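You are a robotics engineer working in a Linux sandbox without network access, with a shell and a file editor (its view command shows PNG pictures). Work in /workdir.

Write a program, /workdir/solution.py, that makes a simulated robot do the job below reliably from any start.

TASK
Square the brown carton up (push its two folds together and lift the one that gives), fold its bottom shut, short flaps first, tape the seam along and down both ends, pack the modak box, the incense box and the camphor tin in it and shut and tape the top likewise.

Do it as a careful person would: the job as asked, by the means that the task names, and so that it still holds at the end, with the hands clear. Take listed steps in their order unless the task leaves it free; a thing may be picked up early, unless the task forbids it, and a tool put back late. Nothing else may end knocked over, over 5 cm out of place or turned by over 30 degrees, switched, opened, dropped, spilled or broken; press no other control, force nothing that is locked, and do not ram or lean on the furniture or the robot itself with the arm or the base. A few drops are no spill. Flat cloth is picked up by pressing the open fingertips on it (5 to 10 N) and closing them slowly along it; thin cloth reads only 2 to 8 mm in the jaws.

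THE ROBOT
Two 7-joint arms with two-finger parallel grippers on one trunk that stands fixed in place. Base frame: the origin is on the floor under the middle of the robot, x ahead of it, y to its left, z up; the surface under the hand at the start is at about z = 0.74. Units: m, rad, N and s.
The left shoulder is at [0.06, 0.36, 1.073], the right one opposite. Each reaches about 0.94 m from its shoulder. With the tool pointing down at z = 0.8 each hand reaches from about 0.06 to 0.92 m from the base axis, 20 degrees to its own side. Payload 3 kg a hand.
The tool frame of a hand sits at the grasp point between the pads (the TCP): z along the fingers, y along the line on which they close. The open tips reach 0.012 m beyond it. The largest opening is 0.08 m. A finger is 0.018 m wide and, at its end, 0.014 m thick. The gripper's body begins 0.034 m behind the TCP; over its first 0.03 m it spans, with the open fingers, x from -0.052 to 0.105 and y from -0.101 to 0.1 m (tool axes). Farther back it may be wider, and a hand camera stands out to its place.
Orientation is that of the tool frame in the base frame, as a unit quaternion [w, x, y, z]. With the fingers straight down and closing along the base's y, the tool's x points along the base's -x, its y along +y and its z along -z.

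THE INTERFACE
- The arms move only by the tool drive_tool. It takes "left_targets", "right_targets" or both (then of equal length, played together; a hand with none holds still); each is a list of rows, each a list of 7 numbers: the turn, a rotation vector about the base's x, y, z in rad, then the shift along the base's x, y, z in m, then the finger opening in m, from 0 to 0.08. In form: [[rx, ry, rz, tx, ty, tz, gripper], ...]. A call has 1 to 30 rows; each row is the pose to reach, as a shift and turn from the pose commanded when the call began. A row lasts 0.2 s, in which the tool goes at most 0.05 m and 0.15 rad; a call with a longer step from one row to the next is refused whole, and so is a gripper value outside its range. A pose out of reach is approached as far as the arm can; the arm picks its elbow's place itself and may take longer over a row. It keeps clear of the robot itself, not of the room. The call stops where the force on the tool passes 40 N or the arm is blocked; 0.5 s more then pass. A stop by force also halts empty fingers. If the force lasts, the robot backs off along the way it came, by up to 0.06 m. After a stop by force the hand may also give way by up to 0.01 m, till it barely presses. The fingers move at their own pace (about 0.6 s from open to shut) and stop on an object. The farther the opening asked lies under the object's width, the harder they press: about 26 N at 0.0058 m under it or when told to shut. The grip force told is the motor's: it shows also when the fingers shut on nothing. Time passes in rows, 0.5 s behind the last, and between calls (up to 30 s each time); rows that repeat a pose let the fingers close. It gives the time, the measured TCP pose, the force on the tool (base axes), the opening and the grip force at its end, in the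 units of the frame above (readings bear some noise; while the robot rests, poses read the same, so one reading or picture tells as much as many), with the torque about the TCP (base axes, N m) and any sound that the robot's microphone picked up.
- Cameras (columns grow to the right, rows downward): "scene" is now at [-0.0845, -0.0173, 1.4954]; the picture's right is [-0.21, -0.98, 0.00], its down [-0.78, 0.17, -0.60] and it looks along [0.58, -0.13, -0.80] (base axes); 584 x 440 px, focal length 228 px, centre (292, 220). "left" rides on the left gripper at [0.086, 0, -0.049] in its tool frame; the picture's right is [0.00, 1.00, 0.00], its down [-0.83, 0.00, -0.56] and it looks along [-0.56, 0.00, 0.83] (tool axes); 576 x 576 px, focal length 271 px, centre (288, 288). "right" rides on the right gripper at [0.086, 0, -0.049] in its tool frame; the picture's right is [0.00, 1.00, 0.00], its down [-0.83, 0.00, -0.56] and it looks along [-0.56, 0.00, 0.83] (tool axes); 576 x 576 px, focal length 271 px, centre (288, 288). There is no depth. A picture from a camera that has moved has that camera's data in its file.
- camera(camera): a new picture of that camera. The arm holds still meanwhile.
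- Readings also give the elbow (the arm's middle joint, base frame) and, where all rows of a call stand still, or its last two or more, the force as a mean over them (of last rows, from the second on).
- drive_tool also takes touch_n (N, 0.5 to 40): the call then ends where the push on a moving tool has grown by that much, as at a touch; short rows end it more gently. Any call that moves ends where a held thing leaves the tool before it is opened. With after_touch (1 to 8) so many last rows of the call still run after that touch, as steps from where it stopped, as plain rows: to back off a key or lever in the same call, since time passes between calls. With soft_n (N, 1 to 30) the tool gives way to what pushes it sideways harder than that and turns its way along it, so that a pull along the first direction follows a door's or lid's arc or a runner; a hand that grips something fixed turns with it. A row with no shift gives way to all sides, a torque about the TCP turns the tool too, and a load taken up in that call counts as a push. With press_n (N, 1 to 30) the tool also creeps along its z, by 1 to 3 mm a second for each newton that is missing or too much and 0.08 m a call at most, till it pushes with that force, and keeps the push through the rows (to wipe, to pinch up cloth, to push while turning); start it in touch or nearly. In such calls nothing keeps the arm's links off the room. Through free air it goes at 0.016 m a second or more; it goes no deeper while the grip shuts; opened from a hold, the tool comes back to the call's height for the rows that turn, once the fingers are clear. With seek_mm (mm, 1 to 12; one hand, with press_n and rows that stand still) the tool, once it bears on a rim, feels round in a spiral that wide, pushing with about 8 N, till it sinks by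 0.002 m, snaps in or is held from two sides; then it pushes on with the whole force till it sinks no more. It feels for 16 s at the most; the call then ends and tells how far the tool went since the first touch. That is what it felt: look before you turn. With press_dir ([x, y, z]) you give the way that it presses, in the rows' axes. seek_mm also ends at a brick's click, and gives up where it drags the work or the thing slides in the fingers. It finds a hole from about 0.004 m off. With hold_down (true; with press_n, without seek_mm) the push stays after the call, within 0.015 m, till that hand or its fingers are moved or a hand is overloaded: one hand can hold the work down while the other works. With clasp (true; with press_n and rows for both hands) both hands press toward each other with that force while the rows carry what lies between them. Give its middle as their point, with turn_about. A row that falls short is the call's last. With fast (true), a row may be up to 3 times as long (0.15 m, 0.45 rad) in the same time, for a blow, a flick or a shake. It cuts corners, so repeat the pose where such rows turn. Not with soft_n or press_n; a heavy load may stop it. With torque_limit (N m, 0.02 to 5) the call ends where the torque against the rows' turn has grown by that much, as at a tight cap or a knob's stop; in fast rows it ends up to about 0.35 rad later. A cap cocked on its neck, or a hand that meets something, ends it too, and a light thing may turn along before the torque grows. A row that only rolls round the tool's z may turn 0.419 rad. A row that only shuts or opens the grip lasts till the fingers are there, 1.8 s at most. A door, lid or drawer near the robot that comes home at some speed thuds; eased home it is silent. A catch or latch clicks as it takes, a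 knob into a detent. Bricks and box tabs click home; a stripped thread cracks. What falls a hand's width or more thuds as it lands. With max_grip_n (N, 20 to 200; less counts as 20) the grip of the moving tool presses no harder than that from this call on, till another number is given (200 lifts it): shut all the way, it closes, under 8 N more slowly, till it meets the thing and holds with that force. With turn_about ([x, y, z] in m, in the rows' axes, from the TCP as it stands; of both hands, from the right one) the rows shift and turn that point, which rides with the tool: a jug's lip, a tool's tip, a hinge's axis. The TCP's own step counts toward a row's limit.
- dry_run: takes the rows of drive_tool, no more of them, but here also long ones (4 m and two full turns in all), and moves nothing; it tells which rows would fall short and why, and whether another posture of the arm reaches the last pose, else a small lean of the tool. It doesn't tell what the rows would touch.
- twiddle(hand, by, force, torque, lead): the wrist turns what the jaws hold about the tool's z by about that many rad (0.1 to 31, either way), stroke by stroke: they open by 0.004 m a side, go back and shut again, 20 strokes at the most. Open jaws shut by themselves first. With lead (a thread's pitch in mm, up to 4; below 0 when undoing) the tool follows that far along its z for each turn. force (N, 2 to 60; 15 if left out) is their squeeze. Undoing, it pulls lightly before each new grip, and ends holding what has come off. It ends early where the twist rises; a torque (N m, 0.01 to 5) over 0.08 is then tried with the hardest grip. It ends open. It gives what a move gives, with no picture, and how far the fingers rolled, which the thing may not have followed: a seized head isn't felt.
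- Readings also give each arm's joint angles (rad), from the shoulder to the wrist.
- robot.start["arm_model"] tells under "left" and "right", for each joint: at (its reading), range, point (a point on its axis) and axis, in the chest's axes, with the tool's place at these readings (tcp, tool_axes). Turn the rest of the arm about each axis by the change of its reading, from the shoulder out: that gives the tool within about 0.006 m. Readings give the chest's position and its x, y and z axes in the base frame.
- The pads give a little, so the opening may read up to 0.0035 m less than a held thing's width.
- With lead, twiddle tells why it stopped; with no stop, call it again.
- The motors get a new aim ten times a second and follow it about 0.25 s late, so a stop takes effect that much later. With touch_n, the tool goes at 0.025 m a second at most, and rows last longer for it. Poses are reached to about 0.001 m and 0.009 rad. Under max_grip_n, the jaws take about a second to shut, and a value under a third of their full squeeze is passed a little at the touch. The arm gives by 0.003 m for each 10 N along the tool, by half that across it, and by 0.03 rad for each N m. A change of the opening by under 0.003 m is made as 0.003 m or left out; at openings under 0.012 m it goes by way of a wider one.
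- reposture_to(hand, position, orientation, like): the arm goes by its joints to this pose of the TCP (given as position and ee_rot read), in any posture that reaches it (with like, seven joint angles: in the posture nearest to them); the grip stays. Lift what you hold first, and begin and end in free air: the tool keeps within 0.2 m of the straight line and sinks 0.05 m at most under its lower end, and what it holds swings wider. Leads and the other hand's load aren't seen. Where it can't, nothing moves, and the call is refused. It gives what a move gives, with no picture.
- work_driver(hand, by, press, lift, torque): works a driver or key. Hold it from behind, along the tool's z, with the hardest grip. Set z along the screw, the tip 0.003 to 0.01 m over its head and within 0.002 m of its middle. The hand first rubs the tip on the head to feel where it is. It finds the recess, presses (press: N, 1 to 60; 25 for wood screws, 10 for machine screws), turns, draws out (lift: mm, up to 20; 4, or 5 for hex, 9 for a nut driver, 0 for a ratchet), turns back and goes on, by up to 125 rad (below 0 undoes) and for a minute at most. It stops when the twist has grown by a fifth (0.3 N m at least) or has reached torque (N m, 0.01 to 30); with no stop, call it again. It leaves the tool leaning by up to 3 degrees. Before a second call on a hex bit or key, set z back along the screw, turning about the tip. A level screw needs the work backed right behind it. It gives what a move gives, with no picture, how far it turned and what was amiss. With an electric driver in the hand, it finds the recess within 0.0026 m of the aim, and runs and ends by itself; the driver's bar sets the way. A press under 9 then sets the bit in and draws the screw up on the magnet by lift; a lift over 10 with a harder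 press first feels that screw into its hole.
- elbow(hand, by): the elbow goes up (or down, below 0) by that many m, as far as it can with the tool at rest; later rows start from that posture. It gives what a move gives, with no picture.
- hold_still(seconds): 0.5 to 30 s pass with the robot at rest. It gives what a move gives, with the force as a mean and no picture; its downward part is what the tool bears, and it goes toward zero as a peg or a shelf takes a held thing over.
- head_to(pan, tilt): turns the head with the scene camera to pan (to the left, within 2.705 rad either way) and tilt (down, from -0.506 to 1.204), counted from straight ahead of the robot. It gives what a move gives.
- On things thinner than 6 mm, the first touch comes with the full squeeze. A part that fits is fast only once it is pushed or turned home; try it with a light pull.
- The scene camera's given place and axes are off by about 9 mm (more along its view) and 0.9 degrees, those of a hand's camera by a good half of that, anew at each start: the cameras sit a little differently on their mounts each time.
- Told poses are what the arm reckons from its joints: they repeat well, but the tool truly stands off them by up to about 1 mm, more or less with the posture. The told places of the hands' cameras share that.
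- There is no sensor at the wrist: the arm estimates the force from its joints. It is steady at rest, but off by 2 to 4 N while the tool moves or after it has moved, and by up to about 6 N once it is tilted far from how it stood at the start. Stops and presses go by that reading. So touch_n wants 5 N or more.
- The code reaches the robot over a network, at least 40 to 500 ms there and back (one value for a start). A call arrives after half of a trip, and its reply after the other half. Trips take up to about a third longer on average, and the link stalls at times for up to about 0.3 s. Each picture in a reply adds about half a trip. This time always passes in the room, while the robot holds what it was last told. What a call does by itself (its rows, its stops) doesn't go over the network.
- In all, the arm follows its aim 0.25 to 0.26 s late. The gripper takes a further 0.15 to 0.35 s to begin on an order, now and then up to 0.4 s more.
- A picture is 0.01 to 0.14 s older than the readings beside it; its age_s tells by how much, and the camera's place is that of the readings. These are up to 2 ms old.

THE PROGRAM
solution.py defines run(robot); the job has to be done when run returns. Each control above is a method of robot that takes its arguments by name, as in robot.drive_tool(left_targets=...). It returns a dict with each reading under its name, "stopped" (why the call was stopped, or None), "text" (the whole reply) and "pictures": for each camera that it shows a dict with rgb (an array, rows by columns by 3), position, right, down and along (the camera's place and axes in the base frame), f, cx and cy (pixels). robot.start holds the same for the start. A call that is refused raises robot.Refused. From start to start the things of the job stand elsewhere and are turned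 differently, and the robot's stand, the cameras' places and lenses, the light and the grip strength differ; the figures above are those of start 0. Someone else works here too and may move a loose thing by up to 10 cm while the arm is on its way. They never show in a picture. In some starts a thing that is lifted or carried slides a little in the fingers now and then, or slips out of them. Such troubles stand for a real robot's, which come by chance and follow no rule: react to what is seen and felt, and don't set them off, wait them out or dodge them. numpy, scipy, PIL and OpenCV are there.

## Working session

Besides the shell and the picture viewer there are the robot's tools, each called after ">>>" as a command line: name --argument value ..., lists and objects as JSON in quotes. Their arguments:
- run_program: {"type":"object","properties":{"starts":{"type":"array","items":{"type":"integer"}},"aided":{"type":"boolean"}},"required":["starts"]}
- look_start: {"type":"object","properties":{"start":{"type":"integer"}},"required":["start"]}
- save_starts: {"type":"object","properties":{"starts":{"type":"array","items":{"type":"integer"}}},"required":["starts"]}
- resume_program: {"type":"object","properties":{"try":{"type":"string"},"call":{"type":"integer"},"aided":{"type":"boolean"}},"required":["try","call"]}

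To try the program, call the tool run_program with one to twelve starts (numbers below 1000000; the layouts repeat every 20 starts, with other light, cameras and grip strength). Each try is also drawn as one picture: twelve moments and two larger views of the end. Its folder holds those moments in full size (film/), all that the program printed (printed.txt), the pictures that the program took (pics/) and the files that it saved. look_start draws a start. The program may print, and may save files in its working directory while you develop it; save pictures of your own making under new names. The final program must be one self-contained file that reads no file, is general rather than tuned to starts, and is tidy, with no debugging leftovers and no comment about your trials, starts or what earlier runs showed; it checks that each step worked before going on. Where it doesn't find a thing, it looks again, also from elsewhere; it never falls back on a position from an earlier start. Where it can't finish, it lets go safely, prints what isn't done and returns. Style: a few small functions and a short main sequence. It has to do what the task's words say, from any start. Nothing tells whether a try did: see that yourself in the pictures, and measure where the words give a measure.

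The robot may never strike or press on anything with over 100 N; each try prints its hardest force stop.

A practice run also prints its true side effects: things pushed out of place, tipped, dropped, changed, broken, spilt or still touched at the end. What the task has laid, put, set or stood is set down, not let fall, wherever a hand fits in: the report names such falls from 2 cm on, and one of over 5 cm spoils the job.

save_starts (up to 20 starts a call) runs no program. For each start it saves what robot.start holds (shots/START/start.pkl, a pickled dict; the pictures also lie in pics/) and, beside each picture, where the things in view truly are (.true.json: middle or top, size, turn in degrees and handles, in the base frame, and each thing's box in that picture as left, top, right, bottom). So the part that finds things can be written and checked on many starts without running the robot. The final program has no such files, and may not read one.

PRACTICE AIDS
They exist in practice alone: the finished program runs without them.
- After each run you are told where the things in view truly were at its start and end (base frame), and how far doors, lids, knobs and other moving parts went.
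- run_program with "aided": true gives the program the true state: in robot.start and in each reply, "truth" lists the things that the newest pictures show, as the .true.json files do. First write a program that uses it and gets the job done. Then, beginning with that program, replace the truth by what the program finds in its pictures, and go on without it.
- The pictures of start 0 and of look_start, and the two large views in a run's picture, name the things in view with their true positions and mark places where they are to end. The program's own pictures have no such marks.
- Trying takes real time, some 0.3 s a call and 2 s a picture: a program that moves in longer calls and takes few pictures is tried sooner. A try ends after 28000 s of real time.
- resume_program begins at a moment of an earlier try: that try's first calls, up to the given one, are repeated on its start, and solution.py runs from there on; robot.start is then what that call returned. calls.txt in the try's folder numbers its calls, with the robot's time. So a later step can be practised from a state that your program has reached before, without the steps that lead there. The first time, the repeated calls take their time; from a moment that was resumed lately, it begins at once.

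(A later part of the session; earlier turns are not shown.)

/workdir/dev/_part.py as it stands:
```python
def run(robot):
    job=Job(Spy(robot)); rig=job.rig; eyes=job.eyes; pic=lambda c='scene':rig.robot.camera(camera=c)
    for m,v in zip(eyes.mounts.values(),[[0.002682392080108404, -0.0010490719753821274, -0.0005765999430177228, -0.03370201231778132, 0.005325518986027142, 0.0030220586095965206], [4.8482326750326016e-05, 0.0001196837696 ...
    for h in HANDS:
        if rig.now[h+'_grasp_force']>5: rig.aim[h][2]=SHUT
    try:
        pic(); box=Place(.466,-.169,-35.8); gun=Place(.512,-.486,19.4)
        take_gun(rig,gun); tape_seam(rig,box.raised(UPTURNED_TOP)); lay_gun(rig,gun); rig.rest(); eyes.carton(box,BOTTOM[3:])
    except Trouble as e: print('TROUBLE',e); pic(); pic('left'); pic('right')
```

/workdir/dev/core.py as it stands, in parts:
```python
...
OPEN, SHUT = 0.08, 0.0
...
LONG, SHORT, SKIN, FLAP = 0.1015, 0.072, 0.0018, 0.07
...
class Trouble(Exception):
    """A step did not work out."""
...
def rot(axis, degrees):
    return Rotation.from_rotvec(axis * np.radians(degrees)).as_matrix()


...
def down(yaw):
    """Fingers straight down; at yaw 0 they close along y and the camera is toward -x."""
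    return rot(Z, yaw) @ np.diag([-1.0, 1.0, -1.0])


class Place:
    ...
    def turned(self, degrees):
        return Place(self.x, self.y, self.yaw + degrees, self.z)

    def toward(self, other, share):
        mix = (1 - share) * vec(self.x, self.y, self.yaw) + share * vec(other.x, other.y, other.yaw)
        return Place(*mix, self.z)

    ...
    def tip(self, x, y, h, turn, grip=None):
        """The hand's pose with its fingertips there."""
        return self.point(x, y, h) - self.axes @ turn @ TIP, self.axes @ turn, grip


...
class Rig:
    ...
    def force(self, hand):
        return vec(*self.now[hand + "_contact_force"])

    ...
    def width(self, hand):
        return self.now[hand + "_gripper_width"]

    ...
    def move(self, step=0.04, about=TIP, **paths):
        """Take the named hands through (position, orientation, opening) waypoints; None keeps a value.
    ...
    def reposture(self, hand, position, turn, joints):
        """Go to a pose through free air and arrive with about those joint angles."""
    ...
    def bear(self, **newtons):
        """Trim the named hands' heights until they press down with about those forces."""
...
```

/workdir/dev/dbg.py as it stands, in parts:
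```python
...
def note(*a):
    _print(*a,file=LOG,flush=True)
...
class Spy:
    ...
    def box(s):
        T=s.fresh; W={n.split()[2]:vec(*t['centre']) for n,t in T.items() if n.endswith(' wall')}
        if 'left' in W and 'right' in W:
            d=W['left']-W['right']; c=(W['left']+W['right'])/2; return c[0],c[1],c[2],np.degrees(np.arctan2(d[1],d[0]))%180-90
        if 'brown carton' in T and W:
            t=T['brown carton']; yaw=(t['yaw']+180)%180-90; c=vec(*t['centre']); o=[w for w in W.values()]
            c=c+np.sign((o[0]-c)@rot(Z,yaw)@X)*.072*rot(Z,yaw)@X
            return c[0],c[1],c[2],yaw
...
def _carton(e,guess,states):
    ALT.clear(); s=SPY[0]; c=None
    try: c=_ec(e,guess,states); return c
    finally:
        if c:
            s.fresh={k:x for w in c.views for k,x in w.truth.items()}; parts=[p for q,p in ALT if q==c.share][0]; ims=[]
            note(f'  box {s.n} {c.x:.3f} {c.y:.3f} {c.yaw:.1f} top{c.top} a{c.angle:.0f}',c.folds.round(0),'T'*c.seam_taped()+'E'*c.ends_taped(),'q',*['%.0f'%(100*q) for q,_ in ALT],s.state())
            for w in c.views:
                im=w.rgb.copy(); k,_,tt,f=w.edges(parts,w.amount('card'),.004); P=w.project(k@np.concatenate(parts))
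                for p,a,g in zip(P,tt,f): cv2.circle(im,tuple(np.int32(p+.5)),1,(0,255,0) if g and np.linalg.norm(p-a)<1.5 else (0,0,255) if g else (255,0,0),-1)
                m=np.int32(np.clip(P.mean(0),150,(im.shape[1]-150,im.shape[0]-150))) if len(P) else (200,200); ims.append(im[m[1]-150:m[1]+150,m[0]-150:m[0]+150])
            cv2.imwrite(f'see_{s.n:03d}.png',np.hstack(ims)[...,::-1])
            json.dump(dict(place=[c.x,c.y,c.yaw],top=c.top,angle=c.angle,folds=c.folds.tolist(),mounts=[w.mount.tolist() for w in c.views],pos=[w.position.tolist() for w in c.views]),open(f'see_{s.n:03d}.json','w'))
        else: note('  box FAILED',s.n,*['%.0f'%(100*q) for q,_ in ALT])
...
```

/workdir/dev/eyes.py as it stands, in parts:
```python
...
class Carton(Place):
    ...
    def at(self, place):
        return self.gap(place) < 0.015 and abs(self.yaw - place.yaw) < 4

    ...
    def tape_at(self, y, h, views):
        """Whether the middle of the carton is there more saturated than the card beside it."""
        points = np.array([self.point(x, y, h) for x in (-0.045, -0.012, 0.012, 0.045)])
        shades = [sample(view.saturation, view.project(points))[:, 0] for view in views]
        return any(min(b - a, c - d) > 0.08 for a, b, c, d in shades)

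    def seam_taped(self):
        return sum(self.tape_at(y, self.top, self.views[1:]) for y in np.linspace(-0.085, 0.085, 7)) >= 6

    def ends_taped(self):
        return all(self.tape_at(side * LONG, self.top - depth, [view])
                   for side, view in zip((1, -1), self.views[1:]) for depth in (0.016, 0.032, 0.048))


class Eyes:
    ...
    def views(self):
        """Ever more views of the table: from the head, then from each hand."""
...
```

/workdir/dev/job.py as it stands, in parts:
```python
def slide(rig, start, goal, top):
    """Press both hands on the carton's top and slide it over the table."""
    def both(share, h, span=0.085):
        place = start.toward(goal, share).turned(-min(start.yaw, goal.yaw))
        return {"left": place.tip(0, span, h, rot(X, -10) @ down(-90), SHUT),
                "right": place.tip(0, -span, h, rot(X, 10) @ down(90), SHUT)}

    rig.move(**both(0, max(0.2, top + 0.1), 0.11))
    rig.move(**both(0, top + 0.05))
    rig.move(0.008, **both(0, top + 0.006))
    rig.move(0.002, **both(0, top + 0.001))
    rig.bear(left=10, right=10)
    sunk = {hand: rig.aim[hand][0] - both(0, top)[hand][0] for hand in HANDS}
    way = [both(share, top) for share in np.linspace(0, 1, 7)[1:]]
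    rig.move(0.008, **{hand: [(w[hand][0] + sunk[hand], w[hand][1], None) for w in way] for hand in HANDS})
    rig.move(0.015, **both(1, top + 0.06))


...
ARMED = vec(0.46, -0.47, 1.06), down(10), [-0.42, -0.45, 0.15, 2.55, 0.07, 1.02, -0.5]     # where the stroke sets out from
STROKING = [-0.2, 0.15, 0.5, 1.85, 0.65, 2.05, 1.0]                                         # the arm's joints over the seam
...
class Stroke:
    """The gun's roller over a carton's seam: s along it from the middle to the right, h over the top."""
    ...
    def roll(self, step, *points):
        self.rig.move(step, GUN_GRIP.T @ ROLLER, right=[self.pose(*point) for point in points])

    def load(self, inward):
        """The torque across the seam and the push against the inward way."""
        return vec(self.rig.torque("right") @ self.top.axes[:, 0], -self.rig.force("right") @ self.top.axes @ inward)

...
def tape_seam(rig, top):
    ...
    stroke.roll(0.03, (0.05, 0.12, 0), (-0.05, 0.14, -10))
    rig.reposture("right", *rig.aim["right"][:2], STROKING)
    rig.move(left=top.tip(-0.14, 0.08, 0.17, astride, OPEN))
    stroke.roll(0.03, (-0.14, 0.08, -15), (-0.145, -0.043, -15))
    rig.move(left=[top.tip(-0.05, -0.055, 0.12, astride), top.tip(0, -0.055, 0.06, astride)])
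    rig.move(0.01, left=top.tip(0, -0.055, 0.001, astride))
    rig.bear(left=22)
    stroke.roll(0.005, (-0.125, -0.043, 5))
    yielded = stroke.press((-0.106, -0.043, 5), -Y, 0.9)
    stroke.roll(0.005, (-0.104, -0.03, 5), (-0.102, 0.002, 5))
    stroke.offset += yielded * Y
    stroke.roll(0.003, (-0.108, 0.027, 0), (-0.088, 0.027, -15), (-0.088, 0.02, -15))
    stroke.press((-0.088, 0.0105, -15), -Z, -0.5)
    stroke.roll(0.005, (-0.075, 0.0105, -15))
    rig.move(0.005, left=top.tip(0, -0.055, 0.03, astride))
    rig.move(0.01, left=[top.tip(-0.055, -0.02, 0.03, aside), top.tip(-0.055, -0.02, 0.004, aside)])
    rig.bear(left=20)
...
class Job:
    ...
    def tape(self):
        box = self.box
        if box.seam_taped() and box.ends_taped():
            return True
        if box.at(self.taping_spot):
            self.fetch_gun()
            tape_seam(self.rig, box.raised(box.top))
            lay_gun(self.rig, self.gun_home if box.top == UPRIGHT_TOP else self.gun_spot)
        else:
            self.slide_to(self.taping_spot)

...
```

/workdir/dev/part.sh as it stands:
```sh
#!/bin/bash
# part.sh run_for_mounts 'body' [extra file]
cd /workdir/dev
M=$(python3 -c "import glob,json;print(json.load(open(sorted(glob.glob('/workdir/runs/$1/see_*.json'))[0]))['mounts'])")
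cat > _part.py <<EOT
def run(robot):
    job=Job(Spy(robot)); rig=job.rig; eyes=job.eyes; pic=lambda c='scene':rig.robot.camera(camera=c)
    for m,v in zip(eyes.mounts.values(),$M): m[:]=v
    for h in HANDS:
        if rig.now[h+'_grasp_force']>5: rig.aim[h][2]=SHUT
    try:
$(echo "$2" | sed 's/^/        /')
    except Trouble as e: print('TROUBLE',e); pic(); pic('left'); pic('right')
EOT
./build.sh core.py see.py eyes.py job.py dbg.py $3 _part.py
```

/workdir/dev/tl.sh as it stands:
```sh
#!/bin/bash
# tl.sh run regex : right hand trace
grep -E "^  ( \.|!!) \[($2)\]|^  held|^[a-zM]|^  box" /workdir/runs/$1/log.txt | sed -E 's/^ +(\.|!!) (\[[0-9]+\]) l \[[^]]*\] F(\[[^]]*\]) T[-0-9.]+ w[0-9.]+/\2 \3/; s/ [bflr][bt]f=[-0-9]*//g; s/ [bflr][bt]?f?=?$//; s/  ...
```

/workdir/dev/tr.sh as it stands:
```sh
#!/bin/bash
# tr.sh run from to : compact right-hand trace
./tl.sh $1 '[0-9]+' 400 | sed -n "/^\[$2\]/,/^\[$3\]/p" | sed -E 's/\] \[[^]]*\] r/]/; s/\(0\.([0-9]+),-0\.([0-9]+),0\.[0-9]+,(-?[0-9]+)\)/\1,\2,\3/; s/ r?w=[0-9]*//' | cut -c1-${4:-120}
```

View /tmp/gv.png

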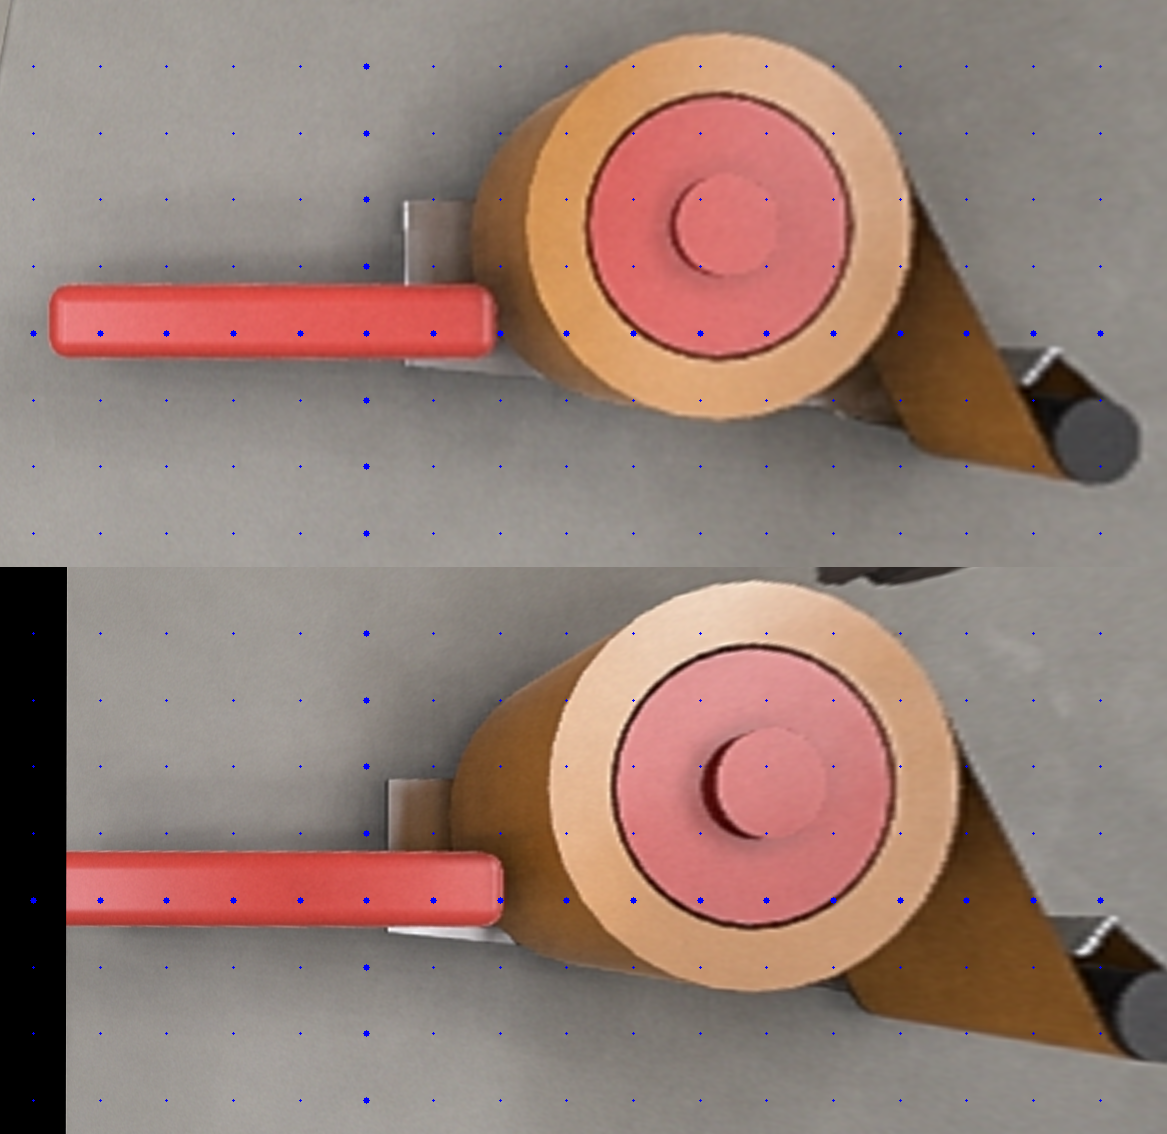

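```bash
cd /workdir/dev; cat > x1.py <<'E'
def prep(rig,top):
    stroke = Stroke(rig, top); rig.robot.Q=top.axes
    astride = rot(Z, -45) @ rot(Y, -30) @ down(0)
    rig.reposture("right", *ARMED)
    stroke.roll(0.03, (0.05, 0.12, 0), (-0.05, 0.14, -10))
    rig.reposture("right", *rig.aim["right"][:2], STROKING)
    rig.move(left=top.tip(-0.14, 0.08, 0.17, astride, OPEN))
    stroke.roll(0.03, (-0.14, 0.08, -15), (-0.145, -0.043, -15))
    rig.move(left=[top.tip(-0.05, -0.055, 0.12, astride), top.tip(0, -0.055, 0.06, astride)])
    rig.move(0.01, left=top.tip(0, -0.055, 0.001, astride))
    rig.bear(left=22)
    return stroke
def tr(stroke,tag,step,*pts):
    rig=stroke.rig; stroke.roll(step,*pts); h=[l for l in rig.now['text'].split('\n') if l.startswith('heard')]
    note('X',tag,pts[-1],(stroke.top.axes.T@rig.force('right')).round(1),'T%.2f'%stroke.load(Y)[0],'w%.4f'%rig.width('right'),*h)
    if h: raise Trouble('heard')
E
./part.sh 070_start52 'box=Place(.466,-.169,-35.8); gun=Place(.512,-.486,19.4)
take_gun(rig,gun); st=prep(rig,box.raised(UPTURNED_TOP))
for tilt in (5,-5,-15,-30):
    tr(st,"free",.01,(-.125,-.043,tilt))
    for s in (-.110,-.106,-.102,-.098): tr(st,"slow",.002,(s,-.043,tilt))
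    tr(st,"back",.005,(-.125,-.043,tilt))
for tilt in (5,-15):
    tr(st,"free",.01,(-.135,-.043,tilt))
    tr(st,"tap",.04,(-.100,-.043,tilt))
    tr(st,"back",.005,(-.125,-.043,tilt))
for tilt in (-15,-30):
    tr(st,"free",.01,(-.125,-.04,tilt))
    tr(st,"slow",.002,(-.105,-.04,tilt))
    tr(st,"nudge",.002,(-.102,-.046,tilt))
    tr(st,"back",.005,(-.125,-.043,tilt))' x1.py
```

```text
(no output)
```

>>> resume_program --try "070_start52" --call 153 --aided true

```text
start 52: the program ran to its end; ended at 335 s after 35 calls; force stops 0; side effects: prasad carton back bottom is still touched; prasad carton front bottom is still touched; tape gun is still touched; picture: runs/072_start52/film.png
truly, at the start (base frame, m): brown carton middle [0.562, -0.044, 0.742], turned -96.0 degrees; modak box middle [0.482, 0.169, 0.76], turned -89.0 degrees; brown carton inside top [0.52, -0.039, 0.813], turned -96.0 degrees; incense box middle [0.558, 0.148, 0.755], turned -79.0 degrees; camphor tin middle [0.688, 0.173, 0.757], turned -123.0 degrees; brown carton back wall middle [0.548, -0.183, 0.751], turned to 178.0 degrees (shut 90.0, open 0.0); brown carton back bottom flap middle [0.465, -0.174, 0.751], turned to 0.0 degrees (shut 90.0, open 0.0); brown carton front bottom flap middle [0.479, -0.035, 0.742], turned to 0.0 degrees (shut 90.0, open 0.0); brown carton back top flap middle [0.631, -0.191, 0.751], turned to 0.0 degrees (shut 90.0, open 0.0); brown carton left wall middle [0.565, -0.014, 0.748], turned to 2.0 degrees (shut 90.0, open 0.0); brown carton left bottom flap middle [0.486, -0.006, 0.748], turned to 0.0 degrees (shut 90.0, open 0.0); brown carton front top flap middle [0.646, -0.052, 0.742], turned to 0.0 degrees (shut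 90.0, open 0.0); brown carton left top flap middle [0.645, -0.022, 0.748], turned to 0.0 degrees (shut 90.0, open 0.0); carton leaflet middle [0.858, -0.105, 0.873], turned -100.0 degrees; red tape gun middle [0.556, -0.453, 0.769], turned 19.0 degrees
truly, at the end (base frame, m): brown carton middle [0.408, -0.126, 0.859], turned -126.0 degrees; modak box middle [0.482, 0.169, 0.76], turned -89.0 degrees; brown carton inside top [0.466, -0.168, 0.901], turned -126.0 degrees; incense box middle [0.558, 0.148, 0.755], turned -79.0 degrees; camphor tin middle [0.688, 0.173, 0.757], turned -123.0 degrees; brown carton right bottom flap middle [0.427, -0.225, 0.903], turned to 90.0 degrees (shut 90.0, open 0.0); brown carton back bottom flap middle [0.492, -0.194, 0.907], turned to 90.3 degrees (shut 90.0, open 0.0); brown carton front bottom flap middle [0.437, -0.147, 0.907], turned to 90.3 degrees (shut 90.0, open 0.0); brown carton right wall middle [0.405, -0.253, 0.859], turned to 87.4 degrees (shut 90.0, open 0.0); red tape gun middle [0.601, 0.018, 0.967], turned -126.0 degrees; brown carton right top flap middle [0.405, -0.253, 0.779], turned to 0.6 degrees (shut 90.0, open 0.0); brown carton back top flap middle [0.521, -0.215, 0.775], turned to -0.4 degrees (shut 90.0, open 0.0); brown carton front top flap middle [0.408, -0.126, 0.775], turned to 1.2 degrees (shut 90.0, open 0.0); carton leaflet middle [0.858, -0.105, 0.873], turned -100.0 degrees
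truly, parts that move: brown carton back wall turns from 90 (shut) to 0 (open) degrees: 178 at the start, 92.4 to 178 on the way, 92.6 at the end; brown carton back bottom flap turns from 90 (shut) to 0 (open) degrees: 0 at the start, 0 to 90.3 on the way, 90.3 at the end; brown carton front bottom flap turns from 90 (shut) to 0 (open) degrees: 0 at the start, 0 to 90.3 on the way, 90.3 at the end; brown carton back top flap turns from 90 (shut) to 0 (open) degrees: 0 at the start, -1.4 to 0 on the way, -0.4 at the end; brown carton left wall turns from 90 (shut) to 0 (open) degrees: 2 at the start, 2 to 87.6 on the way, 87.4 at the end; brown carton left bottom flap turns from 90 (shut) to 0 (open) degrees: 0 at the start, 0 to 90 on the way, 90 at the end; brown carton front top flap turns from 90 (shut) to 0 (open) degrees: 0 at the start, 0 to 1.7 on the way, 1.2 at the end; brown carton left top flap turns from 90 (shut) to 0 (open) degrees: 0 at the start, -1 to 0 on the way, -0.9 at the end
32 TROUBLE a pose is out of reach
```

```bash
cd /workdir/dev; grep -hE "^X|PRINT" $(ls -d ../runs/* | tail -1)/log.txt
```

```text
X free (-0.125, -0.043, 5) [ 1.   1.3 -7.3] T-0.14 w0.0220
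X slow (-0.11, -0.043, 5) [ 0.7  3.8 -6.5] T0.33 w0.0220
X slow (-0.106, -0.043, 5) [ 0.5  5.2 -6.6] T0.60 w0.0220
X slow (-0.102, -0.043, 5) [ 1.1  4.8 -7.8] T0.68 w0.0223
X slow (-0.098, -0.043, 5) [ 0.9  5.1 -7.1] T0.57 w0.0226
X back (-0.125, -0.043, 5) [ 1.1 -0.  -6.3] T0.19 w0.0220
X free (-0.125, -0.043, -5) [ 0.3 -0.6 -5.6] T-0.11 w0.0220
X slow (-0.11, -0.043, -5) [ 1.   2.5 -5.7] T0.44 w0.0220
X slow (-0.106, -0.043, -5) [ 0.7  3.1 -6. ] T0.65 w0.0220
X slow (-0.102, -0.043, -5) [ 0.6  3.5 -5.7] T0.67 w0.0226
X slow (-0.098, -0.043, -5) [ 1.3  4.2 -6.6] T0.61 w0.0229
X back (-0.125, -0.043, -5) [ 1.7 -1.  -6.3] T0.08 w0.0220
X free (-0.125, -0.043, -15) [ 0.4  0.7 -5.2] T0.08 w0.0220
X slow (-0.11, -0.043, -15) [ 1.3  4.3 -5.1] T0.42 w0.0220
X slow (-0.106, -0.043, -15) [ 1.8  5.6 -4.9] T0.51 w0.0223
X slow (-0.102, -0.043, -15) [ 1.7  4.9 -5.5] T0.46 w0.0226
X slow (-0.098, -0.043, -15) [ 1.2  4.7 -5.3] T0.61 w0.0229
X back (-0.125, -0.043, -15) [ 1.5 -0.9 -4.7] T-0.07 w0.0220
PRINT 32 TROUBLE a pose is out of reach
```

```bash
cd /workdir/dev; ./part.sh 070_start52 'box=Place(.466,-.169,-35.8); gun=Place(.512,-.486,19.4)
take_gun(rig,gun); st=prep(rig,box.raised(UPTURNED_TOP))
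for tilt in (10,):
    tr(st,"free",.01,(-.125,-.043,tilt))
    for s in (-.106,-.100): tr(st,"slow",.002,(s,-.043,tilt))
    tr(st,"back",.005,(-.125,-.043,tilt))
for tilt in (-15,):
    tr(st,"free",.01,(-.125,-.038,tilt))
    tr(st,"slow",.002,(-.105,-.038,tilt))
    tr(st,"nudge",.002,(-.102,-.046,tilt))
    tr(st,"back",.005,(-.125,-.043,tilt))
for step,s in ((.01,-.1),(.04,-.1),(.04,-.09)):
  for tilt in (-15,5):
    tr(st,"free",.01,(-.135,-.043,tilt))
    tr(st,"tap%g"%step,step,(s,-.043,tilt))
    tr(st,"back",.005,(-.125,-.043,tilt))' x1.py
```

```text
(no output)
```

>>> resume_program --try "070_start52" --call 153 --aided true

```text
start 52: the program ran to its end; ended at 351 s after 39 calls; force stops 0; side effects: prasad carton back bottom is still touched; prasad carton front bottom is still touched; tape gun is still touched; picture: runs/073_start52/film.png
truly, at the start (base frame, m): brown carton middle [0.562, -0.044, 0.742], turned -96.0 degrees; modak box middle [0.482, 0.169, 0.76], turned -89.0 degrees; brown carton inside top [0.52, -0.039, 0.813], turned -96.0 degrees; incense box middle [0.558, 0.148, 0.755], turned -79.0 degrees; camphor tin middle [0.688, 0.173, 0.757], turned -123.0 degrees; brown carton back wall middle [0.548, -0.183, 0.751], turned to 178.0 degrees (shut 90.0, open 0.0); brown carton back bottom flap middle [0.465, -0.174, 0.751], turned to 0.0 degrees (shut 90.0, open 0.0); brown carton front bottom flap middle [0.479, -0.035, 0.742], turned to 0.0 degrees (shut 90.0, open 0.0); brown carton back top flap middle [0.631, -0.191, 0.751], turned to 0.0 degrees (shut 90.0, open 0.0); brown carton left wall middle [0.565, -0.014, 0.748], turned to 2.0 degrees (shut 90.0, open 0.0); brown carton left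 bottom flap middle [0.486, -0.006, 0.748], turned to 0.0 degrees (shut 90.0, open 0.0); brown carton front top flap middle [0.646, -0.052, 0.742], turned to 0.0 degrees (shut 90.0, open 0.0); brown carton left top flap middle [0.645, -0.022, 0.748], turned to 0.0 degrees (shut 90.0, open 0.0); carton leaflet middle [0.858, -0.105, 0.873], turned -100.0 degrees; red tape gun middle [0.556, -0.453, 0.769], turned 19.0 degrees
truly, at the end (base frame, m): brown carton middle [0.408, -0.126, 0.859], turned -126.0 degrees; modak box middle [0.482, 0.169, 0.76], turned -89.0 degrees; incense box middle [0.558, 0.148, 0.755], turned -79.0 degrees; camphor tin middle [0.688, 0.173, 0.757], turned -123.0 degrees; brown carton right bottom flap middle [0.427, -0.225, 0.903], turned to 90.0 degrees (shut 90.0, open 0.0); brown carton back bottom flap middle [0.492, -0.194, 0.907], turned to 90.3 degrees (shut 90.0, open 0.0); brown carton front bottom flap middle [0.437, -0.147, 0.907], turned to 90.3 degrees (shut 90.0, open 0.0); brown carton right wall middle [0.405, -0.253, 0.859], turned to 87.4 degrees (shut 90.0, open 0.0); red tape gun middle [0.564, -0.037, 1.001], turned 36.0 degrees; brown carton back wall middle [0.521, -0.215, 0.859], turned to 92.6 degrees (shut 90.0, open 0.0); brown carton left bottom flap middle [0.502, -0.116, 0.903], turned to 90.0 degrees (shut 90.0, open 0.0); brown carton right top flap middle [0.405, -0.253, 0.779], turned to 0.6 degrees (shut 90.0, open 0.0); brown carton left wall middle [0.524, -0.088, 0.859], turned to 87.4 degrees (shut 90.0, open 0.0); brown carton front top flap middle [0.409, -0.127, 0.775], turned to 0.9 degrees (shut 90.0, open 0.0); brown carton left top flap middle [0.524, -0.087, 0.779], turned to -0.9 degrees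 (shut 90.0, open 0.0); carton leaflet middle [0.858, -0.105, 0.873], turned -100.0 degrees
truly, parts that move: brown carton back wall turns from 90 (shut) to 0 (open) degrees: 178 at the start, 92.4 to 178 on the way, 92.6 at the end; brown carton back bottom flap turns from 90 (shut) to 0 (open) degrees: 0 at the start, 0 to 90.3 on the way, 90.3 at the end; brown carton front bottom flap turns from 90 (shut) to 0 (open) degrees: 0 at the start, 0 to 90.3 on the way, 90.3 at the end; brown carton back top flap turns from 90 (shut) to 0 (open) degrees: 0 at the start, -1.4 to 0 on the way, -0.1 at the end; brown carton left wall turns from 90 (shut) to 0 (open) degrees: 2 at the start, 2 to 87.6 on the way, 87.4 at the end; brown carton left bottom flap turns from 90 (shut) to 0 (open) degrees: 0 at the start, 0 to 90 on the way, 90 at the end; brown carton front top flap turns from 90 (shut) to 0 (open) degrees: 0 at the start, 0 to 1.7 on the way, 0.9 at the end; brown carton left top flap turns from 90 (shut) to 0 (open) degrees: 0 at the start, -1 to 0 on the way, -0.9 at the end
```

```bash
cd /workdir/dev; grep -hE "^X|PRINT" $(ls -d ../runs/* | tail -1)/log.txt
```

```text
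X free (-0.125, -0.043, 10) [ 1.3  1.2 -6.1] T-0.06 w0.0220
X slow (-0.106, -0.043, 10) [ 0.6  4.6 -6.1] T0.78 w0.0220
X slow (-0.1, -0.043, 10) [ 0.9  4.4 -6.8] T0.75 w0.0226
X back (-0.125, -0.043, 10) [ 1.8  0.2 -5.1] T-0.08 w0.0220
X free (-0.125, -0.038, -15) [ 1.  -0.9 -5.7] T-0.07 w0.0220
X slow (-0.105, -0.038, -15) [ 0.8  3.7 -5.4] T0.68 w0.0223
X nudge (-0.102, -0.046, -15) [ 1.   3.7 -4.4] T0.77 w0.0226
X back (-0.125, -0.043, -15) [ 2.2 -0.5 -5.3] T-0.05 w0.0220
X free (-0.135, -0.043, -15) [ 1.2 -0.6 -5.4] T0.10 w0.0220
X tap0.01 (-0.1, -0.043, -15) [ 1.6  3.8 -5.5] T0.70 w0.0229
X back (-0.125, -0.043, -15) [ 1.5 -0.3 -5.2] T-0.15 w0.0220
X free (-0.135, -0.043, 5) [ 2.   0.8 -6.6] T-0.10 w0.0220
X tap0.01 (-0.1, -0.043, 5) [ 1.   4.7 -6.3] T0.50 w0.0226
X back (-0.125, -0.043, 5) [ 2.1 -1.8 -6.2] T-0.08 w0.0220
X free (-0.135, -0.043, -15) [ 1.8 -0.7 -5.1] T0.19 w0.0220
X tap0.04 (-0.1, -0.043, -15) [ 1.7  5.2 -5.8] T0.63 w0.0229
X back (-0.125, -0.043, -15) [ 1.  -0.2 -5.4] T0.11 w0.0220
X free (-0.135, -0.043, 5) [ 1.   2.4 -6.3] T-0.19 w0.0220
X tap0.04 (-0.1, -0.043, 5) [ 1.9  5.2 -5.4] T0.52 w0.0226
X back (-0.125, -0.043, 5) [ 1.1 -0.9 -5.7] T-0.04 w0.0220
X free (-0.135, -0.043, -15) [ 1.6  0.  -4.5] T-0.08 w0.0220
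X tap0.04 (-0.09, -0.043, -15) [ 0.6  5.  -5.6] T0.61 w0.0238
X back (-0.125, -0.043, -15) [ 1.5  0.8 -5.6] T-0.11 w0.0220
X free (-0.135, -0.043, 5) [ 1.2  1.6 -6.2] T-0.15 w0.0220
X tap0.04 (-0.09, -0.043, 5) [ 1.7  6.  -5.7] T0.50 w0.0235
X back (-0.125, -0.043, 5) [ 2.2 -0.4 -5.5] T0.06 w0.0220
```

```bash
cd /workdir/dev; ./part.sh 068_start45 'pic(); box=Place(.380,-.170,-34.6); gun=Place(.419,-.471,2.0)
take_gun(rig,gun); tape_seam(rig,box.raised(UPRIGHT_TOP)); lay_gun(rig,gun); rig.rest(); eyes.carton(box,TOP[3:])'
```

```text
(no output)
```

>>> resume_program --try "068_start45" --call 479 --aided true

```text
start 45: the program ran to its end; ended at 946 s after 52 calls; force stops 0; side effects: none; picture: runs/074_start45/film.png
truly, at the start (base frame, m): brown carton middle [0.442, -0.055, 0.742], turned -97.0 degrees; modak box middle [0.366, 0.155, 0.76], turned -96.0 degrees; brown carton inside top [0.4, -0.049, 0.813], turned -97.0 degrees; incense box middle [0.487, 0.15, 0.755], turned -104.0 degrees; camphor tin middle [0.566, 0.173, 0.757], turned -74.0 degrees; carton leaflet middle [0.744, -0.112, 0.873], turned -102.0 degrees; brown carton back top flap middle [0.507, -0.204, 0.751], turned to 0.0 degrees (shut 90.0, open 0.0); brown carton front top flap middle [0.525, -0.065, 0.742], turned to 0.0 degrees (shut 90.0, open 0.0); brown carton back wall middle [0.424, -0.193, 0.751], turned to 178.0 degrees (shut 90.0, open 0.0); brown carton left top flap middle [0.525, -0.035, 0.748], turned to 0.0 degrees (shut 90.0, open 0.0); red tape gun middle [0.471, -0.454, 0.769], turned 2.0 degrees; brown carton left wall middle [0.446, -0.025, 0.748], turned to 2.0 degrees (shut 90.0, open 0.0); brown carton back bottom flap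 middle [0.341, -0.182, 0.751], turned to 0.0 degrees (shut 90.0, open 0.0); brown carton left bottom flap middle [0.366, -0.014, 0.748], turned to 0.0 degrees (shut 90.0, open 0.0); brown carton front bottom flap middle [0.359, -0.044, 0.742], turned to 0.0 degrees (shut 90.0, open 0.0)
truly, at the end (base frame, m): brown carton middle [0.438, -0.208, 0.79], turned -121.0 degrees; brown carton right top flap middle [0.34, -0.23, 0.834], turned to 89.9 degrees (shut 90.0, open 0.0); brown carton left top flap middle [0.41, -0.118, 0.834], turned to 89.9 degrees (shut 90.0, open 0.0); brown carton back top flap middle [0.342, -0.158, 0.838], turned to 90.3 degrees (shut 90.0, open 0.0); brown carton front top flap middle [0.407, -0.19, 0.838], turned to 90.3 degrees (shut 90.0, open 0.0); brown carton right wall middle [0.322, -0.261, 0.79], turned to 87.5 degrees (shut 90.0, open 0.0); brown carton left wall middle [0.427, -0.086, 0.79], turned to 87.5 degrees (shut 90.0, open 0.0); brown carton back wall middle [0.312, -0.14, 0.79], turned to 92.5 degrees (shut 90.0, open 0.0); carton leaflet middle [0.744, -0.112, 0.873], turned -102.0 degrees
truly, parts that move: brown carton back top flap turns from 90 (shut) to 0 (open) degrees: 0 at the start, 0 to 90.3 on the way, 90.3 at the end; brown carton front top flap turns from 90 (shut) to 0 (open) degrees: 0 at the start, 0 to 90.3 on the way, 90.3 at the end; brown carton back wall turns from 90 (shut) to 0 (open) degrees: 178 at the start, 92.4 to 178 on the way, 92.5 at the end; brown carton left top flap turns from 90 (shut) to 0 (open) degrees: 0 at the start, 0 to 90 on the way, 89.9 at the end; brown carton left wall turns from 90 (shut) to 0 (open) degrees: 2 at the start, 2 to 87.6 on the way, 87.5 at the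 end; brown carton back bottom flap turns from 90 (shut) to 0 (open) degrees: 0 at the start, 0 to 0 on the way, 0 at the end; brown carton left bottom flap turns from 90 (shut) to 0 (open) degrees: 0 at the start, 0 to 0 on the way, 0 at the end; brown carton front bottom flap turns from 90 (shut) to 0 (open) degrees: 0 at the start, 0 to 0 on the way, 0 at the end
```

```bash
cd /workdir/dev; R=$(ls ../runs | tail -1); ./tr.sh $R 14 48 110; python3 ep.py $R
```

```text
[14] [ 0.461 -0.053 0.992] F[ 1. -1. -8.] T-0.02 w0.0219 374,173,-31 
[15] [ 0.451 -0.067 0.992] F[ 1. 1. -9.] T0.21 w0.0219 374,173,-31 
[16] [ 0.45 -0.069 0.992] F[ 0. 3. -9.] T0.49 w0.0219 374,173,-31 
[17] [ 0.449 -0.07 0.993] F[ 1. 3. -9.] T0.61 w0.0219 374,173,-31 
[18] [ 0.447 -0.071 0.993] F[ 2. 3. -9.] T0.72 w0.0219 374,173,-31 rip
[19] [ 0.447 -0.072 0.993] F[ 2. 3. -8.] T0.76 w0.0221 374,173,-31 
[20] [ 0.444 -0.076 1.038] F[ 2. 3. -7.] T0.73 w0.0224 374,173,-31 rip
[21] [ 0.475 -0.032 1.038] F[ 1. -2. -7.] T0.03 w0.0219 374,174,-31 
[22] [ 0.475 -0.032 1.031] F[ 0. -1. -0.] T-0.37 w0.0219 374,174,-31 rip
[23] [ 0.475 -0.032 1.031] F[ 0. -2. 0.] T-0.41 w0.0219 374,174,-31 
[24] [ 0.468 -0.042 1.031] F[-0. -2. -0.] T-0.47 w0.0219 374,174,-31 rip
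[25] [ 0.469 -0.042 1.031] F[ 0. -2. -0.] T-0.52 w0.0219 374,174,-31 
[26] [ 0.468 -0.043 1.031] F[ 0. -3. -1.] T-0.50 w0.0219 374,173,-31 
[27] [ 0.468 -0.043 1.031] F[-0. -3. -2.] T-0.56 w0.0219 374,173,-31 
[28] [ 0.337 -0.232 1.025] F[ 1. -2. 0.] T0.51 w0.0219 374,173,-31 rip, rip, rip
[29] [ 0.317 -0.261 1.009] F[ 2. -1. -2.] T0.71 w0.0219 374,173,-31 rip
[30] [ 0.255 -0.351 1.009] F[ 2. -1. -1.] T0.65 w0.0219 374,173,-31 rip, rip
[31] [ 0.2 -0.431 0.938] F[ 1. -2. -7.] T-0.33 w0.0219 374,173,-31 
[32] [ 0.201 -0.429 0.902] F[-1. -3. -7.] T-0.27 w0.0219 374,173,-31 
[33] [ 0.205 -0.424 0.901] F[ -0. -11. -6.] T-0.69 w0.0221 374,173,-31 rip
[34] [ 0.206 -0.422 0.868] F[ 3. -8. -7.] T-0.54 w0.0224 374,173,-31 rip
 held 35 red tape gun [-50. 15. 23. 36. 2. -16.] w0.0227
[35] [ 0.244 -0.366 0.967] F[ 1. -3. -8.] T-0.14 w0.0227 374,173,-31 
[36] [ 0.267 -0.334 0.992] F[ 1. -5. -6.] T-0.63 w0.0224 374,173,-31 snap
[37] [ 0.256 -0.348 1.012] F[ 1. -2. -10.] T-0.15 w0.0221 374,173,-31 
[38] [ 0.274 -0.323 1.139] F[ 2. -0. -9.] T-0.08 w0.0219 374,173,-31 
[39] [ 0.275 -0.323 1.139] F[ 1. 0. -9.] T-0.12 w0.0219 374,173,-31 
[40] [ 0.275 -0.323 1.139] F[ 2. -1. -8.] T-0.13 w0.0219 374,173,-31 
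tape_seam 5-41 F20/13 l(0.08, 1) 18:r 20:r 22:r 24:r 28:rrr 29:r 30:rr 33:r 34:r 36:snap
 held 42 red tape gun [-49. 18. 25. 35. 0. -17.] w0.0219
[42] [ 0.429 -0.471 0.784] F[ 2. -0. -3.] T0.02 w0.0219 374,173,-31 
[43] [ 0.419 -0.471 0.771] F[ 3. 0. -0.] T-0.11 w0.0219 374,173,-31 
[44] [ 0.419 -0.47 0.77 ] F[ 3. -0. -0.] T0.05 w0.0599 374,173,-31 
[45] [ 0.448 -0.47 0.98 ] F[ 0. -3. -3.] T0.23 w0.0599 374,173,-31 
lay_gun 41-45 F4/4
[46] [ 0.449 -0.47 1.049] F[ 1. -0. -2.] T0.17 w0.0599 374,173,-31 
[49] [ 0.294 -0.293 1.139] F[ 1. -0. -2.] T0.20 w0.0799 374,173,-31 
 box 52 0.375 -0.173 -30.9 top0.098 a93 [83. 84. 82. 89.] TE q 95 95 374,173,-31
074_start45 52 0.098 257777777666666 456655545555455
```

```bash
cd /workdir/dev; python3 - <<'E'
import re
s=open('core.py').read()
s=s.replace('''    def both(share, h, span=0.085):
        place = start.toward(goal, share).turned(-min(start.yaw, goal.yaw))
''','''    skew = min(-min(start.yaw, goal.yaw), 45 - max(start.yaw, goal.yaw), 45)

    def both(share, h, span=0.085):
        place = start.toward(goal, share).turned(skew)
''') if 'def both(share' in s else s
open('core.py','w').write(s)
s=open('job.py').read()
s=s.replace('''    def both(share, h, span=0.085):
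        place = start.toward(goal, share).turned(-min(start.yaw, goal.yaw))
''','''    skew = min(-min(start.yaw, goal.yaw), 45 - max(start.yaw, goal.yaw), 45)

    def both(share, h, span=0.083):
        place = start.toward(goal, share).turned(skew)
''')
s=s.replace("np.linspace(0, 1, 7)[1:]]\n    rig.move(0.008","np.linspace(0, 1, 13)[1:]]\n    rig.move(0.008")
s=s.replace("-Y, 0.9)","-Y, 1.1)")
s=s.replace('''        if box.seam_taped() and box.ends_taped():
            return True
        if box.at(self.taping_spot):
''','''        left, right = box.ends_taped()
        if box.seam_taped() and left and right:
            return True
        if right and not left:      # the roller presses harder on the right end, so the bare end goes there
            self.expected = self.spot
            slide(self.rig, box, self.spot.turned(-90), box.top)
            slide(self.rig, self.spot.turned(90), self.spot, box.top)
        elif box.at(self.taping_spot):
''')
open('job.py','w').write(s)
s=open('eyes.py').read()
s=s.replace('''        return all(self.tape_at(side * LONG, self.top - depth, [view])
                   for side, view in zip((1, -1), self.views[1:]) for depth in (0.016, 0.032, 0.048))''','''        """Whether tape runs down the left end, and whether down the right one."""
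        return [all(self.tape_at(side * LONG, self.top - depth, [view]) for depth in (0.016, 0.032, 0.048))
                for side, view in zip((1, -1), self.views[1:])]''')
open('eyes.py','w').write(s)
s=open('dbg.py').read()
s=s.replace("'E'*c.ends_taped()","''.join(a*b for a,b in zip('LR',c.ends_taped()))")
open('dbg.py','w').write(s)
E
grep -n "skew" core.py job.py; grep -E "box [0-9]+ " ../runs/070_start52/log.txt | head -8 | cut -c1-80; grep "see.*\(card1\|red1\|yellow1\|green1\|purple1\)" ../runs/070_start52/log.txt | head -8
```

```text
job.py:3:    skew = min(-min(start.yaw, goal.yaw), 45 - max(start.yaw, goal.yaw), 45)
job.py:6:        place = start.toward(goal, share).turned(skew)
  box 30 0.555 -0.112 -5.8 top0.013 a2 []  q 100 (0.490,-0.036,0.742,-6) 
  box 45 0.517 -0.119 0.1 top0.013 a2 []  q 100 100 20 13 (0.517,-0.051,0.742,0)
  box 62 0.517 -0.155 0.1 top0.013 a38 []  q 97 97 20 23 (0.517,-0.142,0.788,0) 
  box 80 0.519 -0.127 -0.5 top0.167 a43 [-1.  1.  0. -0.]  q 11 12 95 48 (0.518,
  box 95 0.521 -0.122 0.2 top0.167 a89 [ 0. -1. -1. -2.]  q 6 22 15 96 (0.521,-0
  box 107 0.521 -0.123 0.3 top0.167 a88 [-0. -1. 52. 53.]  q 88 89 69 46 (0.521,
  box 132 0.511 -0.131 -1.8 top0.167 a88 [53. 45. 88. 88.]  q 51 79 80 95 (0.510
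  box 145 0.465 -0.169 -35.7 top0.167 a88 [53. 52. 82. 83.]  q 99 89 (0.465,-0.1
  see 4 card1 0.592 -0.106 -5.8 q0.91 
  see 22 card1 0.555 -0.112 -5.6 q1.00 
  see 23 red1 0.512 -0.483 19.8 q0.82 err 1 4 1
  see 24 yellow1 0.486 0.169 -90.4 q1.00 err 4 -0 -1
  see 25 purple1 0.558 0.148 -74.7 q0.50 err 0 0 4
  see 26 green1 0.686 0.173 -90.2 q1.00 err -2 -0 0
  see 149 red1 0.512 -0.483 19.8 q0.82 err 1 4 1
  see 151 red1 0.513 -0.486 19.3 q0.97 err 2 1 0
```

```bash
cd /workdir/dev; ./part.sh 070_start52 'job.spot=Place(.519,-.12); job.taping_spot=Place(.469,-.17,-33); job.gun_spot=Place(.512,-.486,19.4)
rig.rest(); job.box=job.expected=eyes.carton(job.taping_spot,BOTTOM[3:])
job.complete(job.tape,BOTTOM[3:]); job.complete(job.set_upright,TURNING)
for name in GOODS: job.complete(job.put_in,TOP[:1],name)
job.complete(job.fold,TOP[:4]); job.complete(job.tape,TOP[3:]); job.complete(job.tidy,None); print("DONE")'
```

```text
(no output)
```

>>> resume_program --try "070_start52" --call 153 --aided true

```text
start 52: the program ran to its end; ended at 1097 s after 417 calls; force stops 0; side effects: none; picture: runs/075_start52/film.png
truly, at the start (base frame, m): brown carton middle [0.562, -0.044, 0.742], turned -96.0 degrees; modak box middle [0.482, 0.169, 0.76], turned -89.0 degrees; brown carton inside top [0.52, -0.039, 0.813], turned -96.0 degrees; incense box middle [0.558, 0.148, 0.755], turned -79.0 degrees; camphor tin middle [0.688, 0.173, 0.757], turned -123.0 degrees; brown carton back wall middle [0.548, -0.183, 0.751], turned to 178.0 degrees (shut 90.0, open 0.0); brown carton back bottom flap middle [0.465, -0.174, 0.751], turned to 0.0 degrees (shut 90.0, open 0.0); brown carton front bottom flap middle [0.479, -0.035, 0.742],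 turned to 0.0 degrees (shut 90.0, open 0.0); brown carton back top flap middle [0.631, -0.191, 0.751], turned to 0.0 degrees (shut 90.0, open 0.0); brown carton left wall middle [0.565, -0.014, 0.748], turned to 2.0 degrees (shut 90.0, open 0.0); brown carton left bottom flap middle [0.486, -0.006, 0.748], turned to 0.0 degrees (shut 90.0, open 0.0); brown carton front top flap middle [0.646, -0.052, 0.742], turned to 0.0 degrees (shut 90.0, open 0.0); brown carton left top flap middle [0.645, -0.022, 0.748], turned to 0.0 degrees (shut 90.0, open 0.0); carton leaflet middle [0.858, -0.105, 0.873], turned -100.0 degrees; red tape gun middle [0.556, -0.453, 0.769], turned 19.0 degrees
truly, at the end (base frame, m): brown carton middle [0.408, -0.136, 0.79], turned 58.0 degrees; red tape gun middle [0.559, -0.451, 0.769], turned 19.0 degrees; brown carton left top flap middle [0.434, -0.227, 0.834], turned to 89.8 degrees (shut 90.0, open 0.0); brown carton left wall middle [0.417, -0.258, 0.79], turned to 87.4 degrees (shut 90.0, open 0.0); brown carton right top flap middle [0.506, -0.116, 0.834], turned to 89.8 degrees (shut 90.0, open 0.0); brown carton back top flap middle [0.503, -0.188, 0.838], turned to 89.9 degrees (shut 90.0, open 0.0); brown carton right wall middle [0.524, -0.085, 0.79], turned to 87.4 degrees (shut 90.0, open 0.0); brown carton front top flap middle [0.438, -0.155, 0.838], turned to 90.1 degrees (shut 90.0, open 0.0); brown carton back wall middle [0.533, -0.206, 0.79], turned to 92.6 degrees (shut 90.0, open 0.0)
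truly, parts that move: brown carton back wall turns from 90 (shut) to 0 (open) degrees: 178 at the start, 92.4 to 178 on the way, 92.6 at the end; brown carton back bottom flap turns from 90 (shut) to 0 (open) degrees: 0 at the start, 0 to 90.3 on the way, 90 at the end; brown carton front bottom flap turns from 90 (shut) to 0 (open) degrees: 0 at the start, 0 to 90.3 on the way, 90 at the end; brown carton back top flap turns from 90 (shut) to 0 (open) degrees: 0 at the start, -96 to 90.3 on the way, 89.9 at the end; brown carton left wall turns from 90 (shut) to 0 (open) degrees: 2 at the start, 2 to 87.6 on the way, 87.4 at the end; brown carton left bottom flap turns from 90 (shut) to 0 (open) degrees: 0 at the start, 0 to 90 on the way, 89.7 at the end; brown carton front top flap turns from 90 (shut) to 0 (open) degrees: 0 at the start, -98.3 to 90.3 on the way, 90.1 at the end; brown carton left top flap turns from 90 (shut) to 0 (open) degrees: 0 at the start, -1 to 106.5 on the way, 89.8 at the end
417 DONE
```

```bash
cd /workdir/dev; R=$(ls ../runs | tail -1); grep -E "^[a-z]|  box|PRINT|REFUSED|!!" ../runs/$R/log.txt | cut -c1-130; python3 ep.py $R
```

```text
  box 7 0.465 -0.169 -35.7 top0.167 a88 [53. 52. 82. 84.]  q 99 89 (0.465,-0.170,0.859,-36) bbf=51 fbf=53 lbf=89 rbf=88 rw=88
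take_gun 15-19 F2/6 G21
tape_seam 19-62 F20/8 35:r 37:r 39:r 41:r 46:rrr 47:r 48:rr 51:r 55:r 59:snap
lay_gun 62-66 F3/4
  box 74 0.465 -0.169 -35.7 top0.167 a88 [85. 88. 78. 81.] TLR q 96 94 (0.465,-0.170,0.859,-36) bbf=90 fbf=90 lbf=90 rbf=90 rw=87
slide 74-80 F8/9
  box 88 0.519 -0.120 -0.9 top0.167 a88 [83. 87. 83. 87.] TLR q 90 88 42 (0.520,-0.122,0.859,-1) bbf=90 fbf=90 lbf=90 rbf=90 rw=87
turn_over 88-99 F10/11
  box 107 0.526 -0.120 -3.5 top0.098 a92 [ 0.  2. -0.  2.]  q 90 92 70 (0.525,-0.121,0.790,-3) bbf=90 fbf=90 lbf=90 rbf=90 rw=87
spread_lo 107-111 F11/11
  box 119 0.525 -0.120 -1.5 top0.098 a92 [-51. -51.  -1.   2.]  q 43 51 91 (0.525,-0.121,0.790,-2) bbf=90 btf=-48 ftf=-49 lbf=90 r
pack 127-136 F15/3
  box 144 0.525 -0.120 -1.5 top0.098 a92 [-50. -52.  -0.   2.]  q 88 (0.525,-0.121,0.790,-2) bbf=90 btf=-48 fbf=90 ftf=-49 lbf=90 
content modak box 51.9
pack 152-161 F16/2
  box 169 0.525 -0.120 -1.5 top0.098 a92 [-50. -51.  -0.   2.]  q 88 (0.524,-0.121,0.790,-1) bbf=90 btf=-48 fbf=90 ftf=-49 lbf=90 
content incense box 22.4
pack 177-186 F19/2 l(0.11, 7)
  box 194 0.524 -0.120 -1.5 top0.098 a92 [-50. -51.  -1.   2.]  q 88 (0.524,-0.121,0.790,-1) bbf=90 btf=-48 fbf=90 ftf=-49 lbf=90 
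content camphor tin 8.2
fold_shor 194-198 F6/11
  box 206 0.525 -0.116 -1.7 top0.098 a92 [-50. -52.  53.  53.]  q 72 90 77 54 (0.525,-0.117,0.790,-2) bbf=90 btf=-48 fbf=90 ftf=-4
fold_long 206-223 F10/18
  box 231 0.517 -0.123 -1.8 top0.098 a93 [51. 42. 89. 89.]  q 39 42 69 96 (0.517,-0.124,0.790,-2) bbf=90 btf=50 fbf=90 ftf=41 lbf=
slide 231-237 F10/11
  box 245 0.470 -0.169 -33.2 top0.098 a93 [51. 50. 85. 82.]  q 97 84 (0.469,-0.170,0.790,-33) btf=50 ftf=48 lbf=90 ltf=88 rtf=89 r
take_gun 253-257 F2/6 G22
tape_seam 257-295 F20/9 276:r 282:rrr 283:r 284:rr 287:r 288:r 292:snap
lay_gun 295-299 F3/7
  box 307 0.470 -0.169 -33.3 top0.098 a93 [86. 84. 81. 90.] TR q 97 96 (0.470,-0.170,0.790,-33) btf=90 ftf=90 ltf=90 rtf=90 rw=87
slide 307-313 F11/11
slide 313-320 F9/11
  box 328 0.519 -0.117 3.1 top0.098 a93 [83. 84. 81. 79.] TL q 96 96 (0.519,-0.118,0.790,3) btf=90 ftf=90 ltf=90 rtf=90 rw=87
slide 328-334 F9/10
  box 342 0.470 -0.170 -31.7 top0.098 a93 [84. 85. 81. 81.] TL q 96 96 (0.470,-0.171,0.790,-31) btf=90 ftf=90 ltf=90 rtf=90 rw=87
take_gun 350-354 F3/7 G22
tape_seam 354-401 F22/9 378:r 380:r 385:rrr 387:rrr 390:r 394:r 398:snap
lay_gun 401-405 F3/6
  box 413 0.471 -0.170 -31.6 top0.098 a93 [83. 84. 82. 81.] TLR q 96 96 (0.471,-0.172,0.790,-32) btf=90 ftf=90 ltf=90 rtf=90 rw=87
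PRINT 417 DONE
075_start52 74 0.167 888888888888852 555555555555542
075_start52 307 0.098 000000001256777 566656555555555
075_start52 342 0.098 000000000000000 000000000000000
075_start52 413 0.098 677777777777777 466665565555555
```

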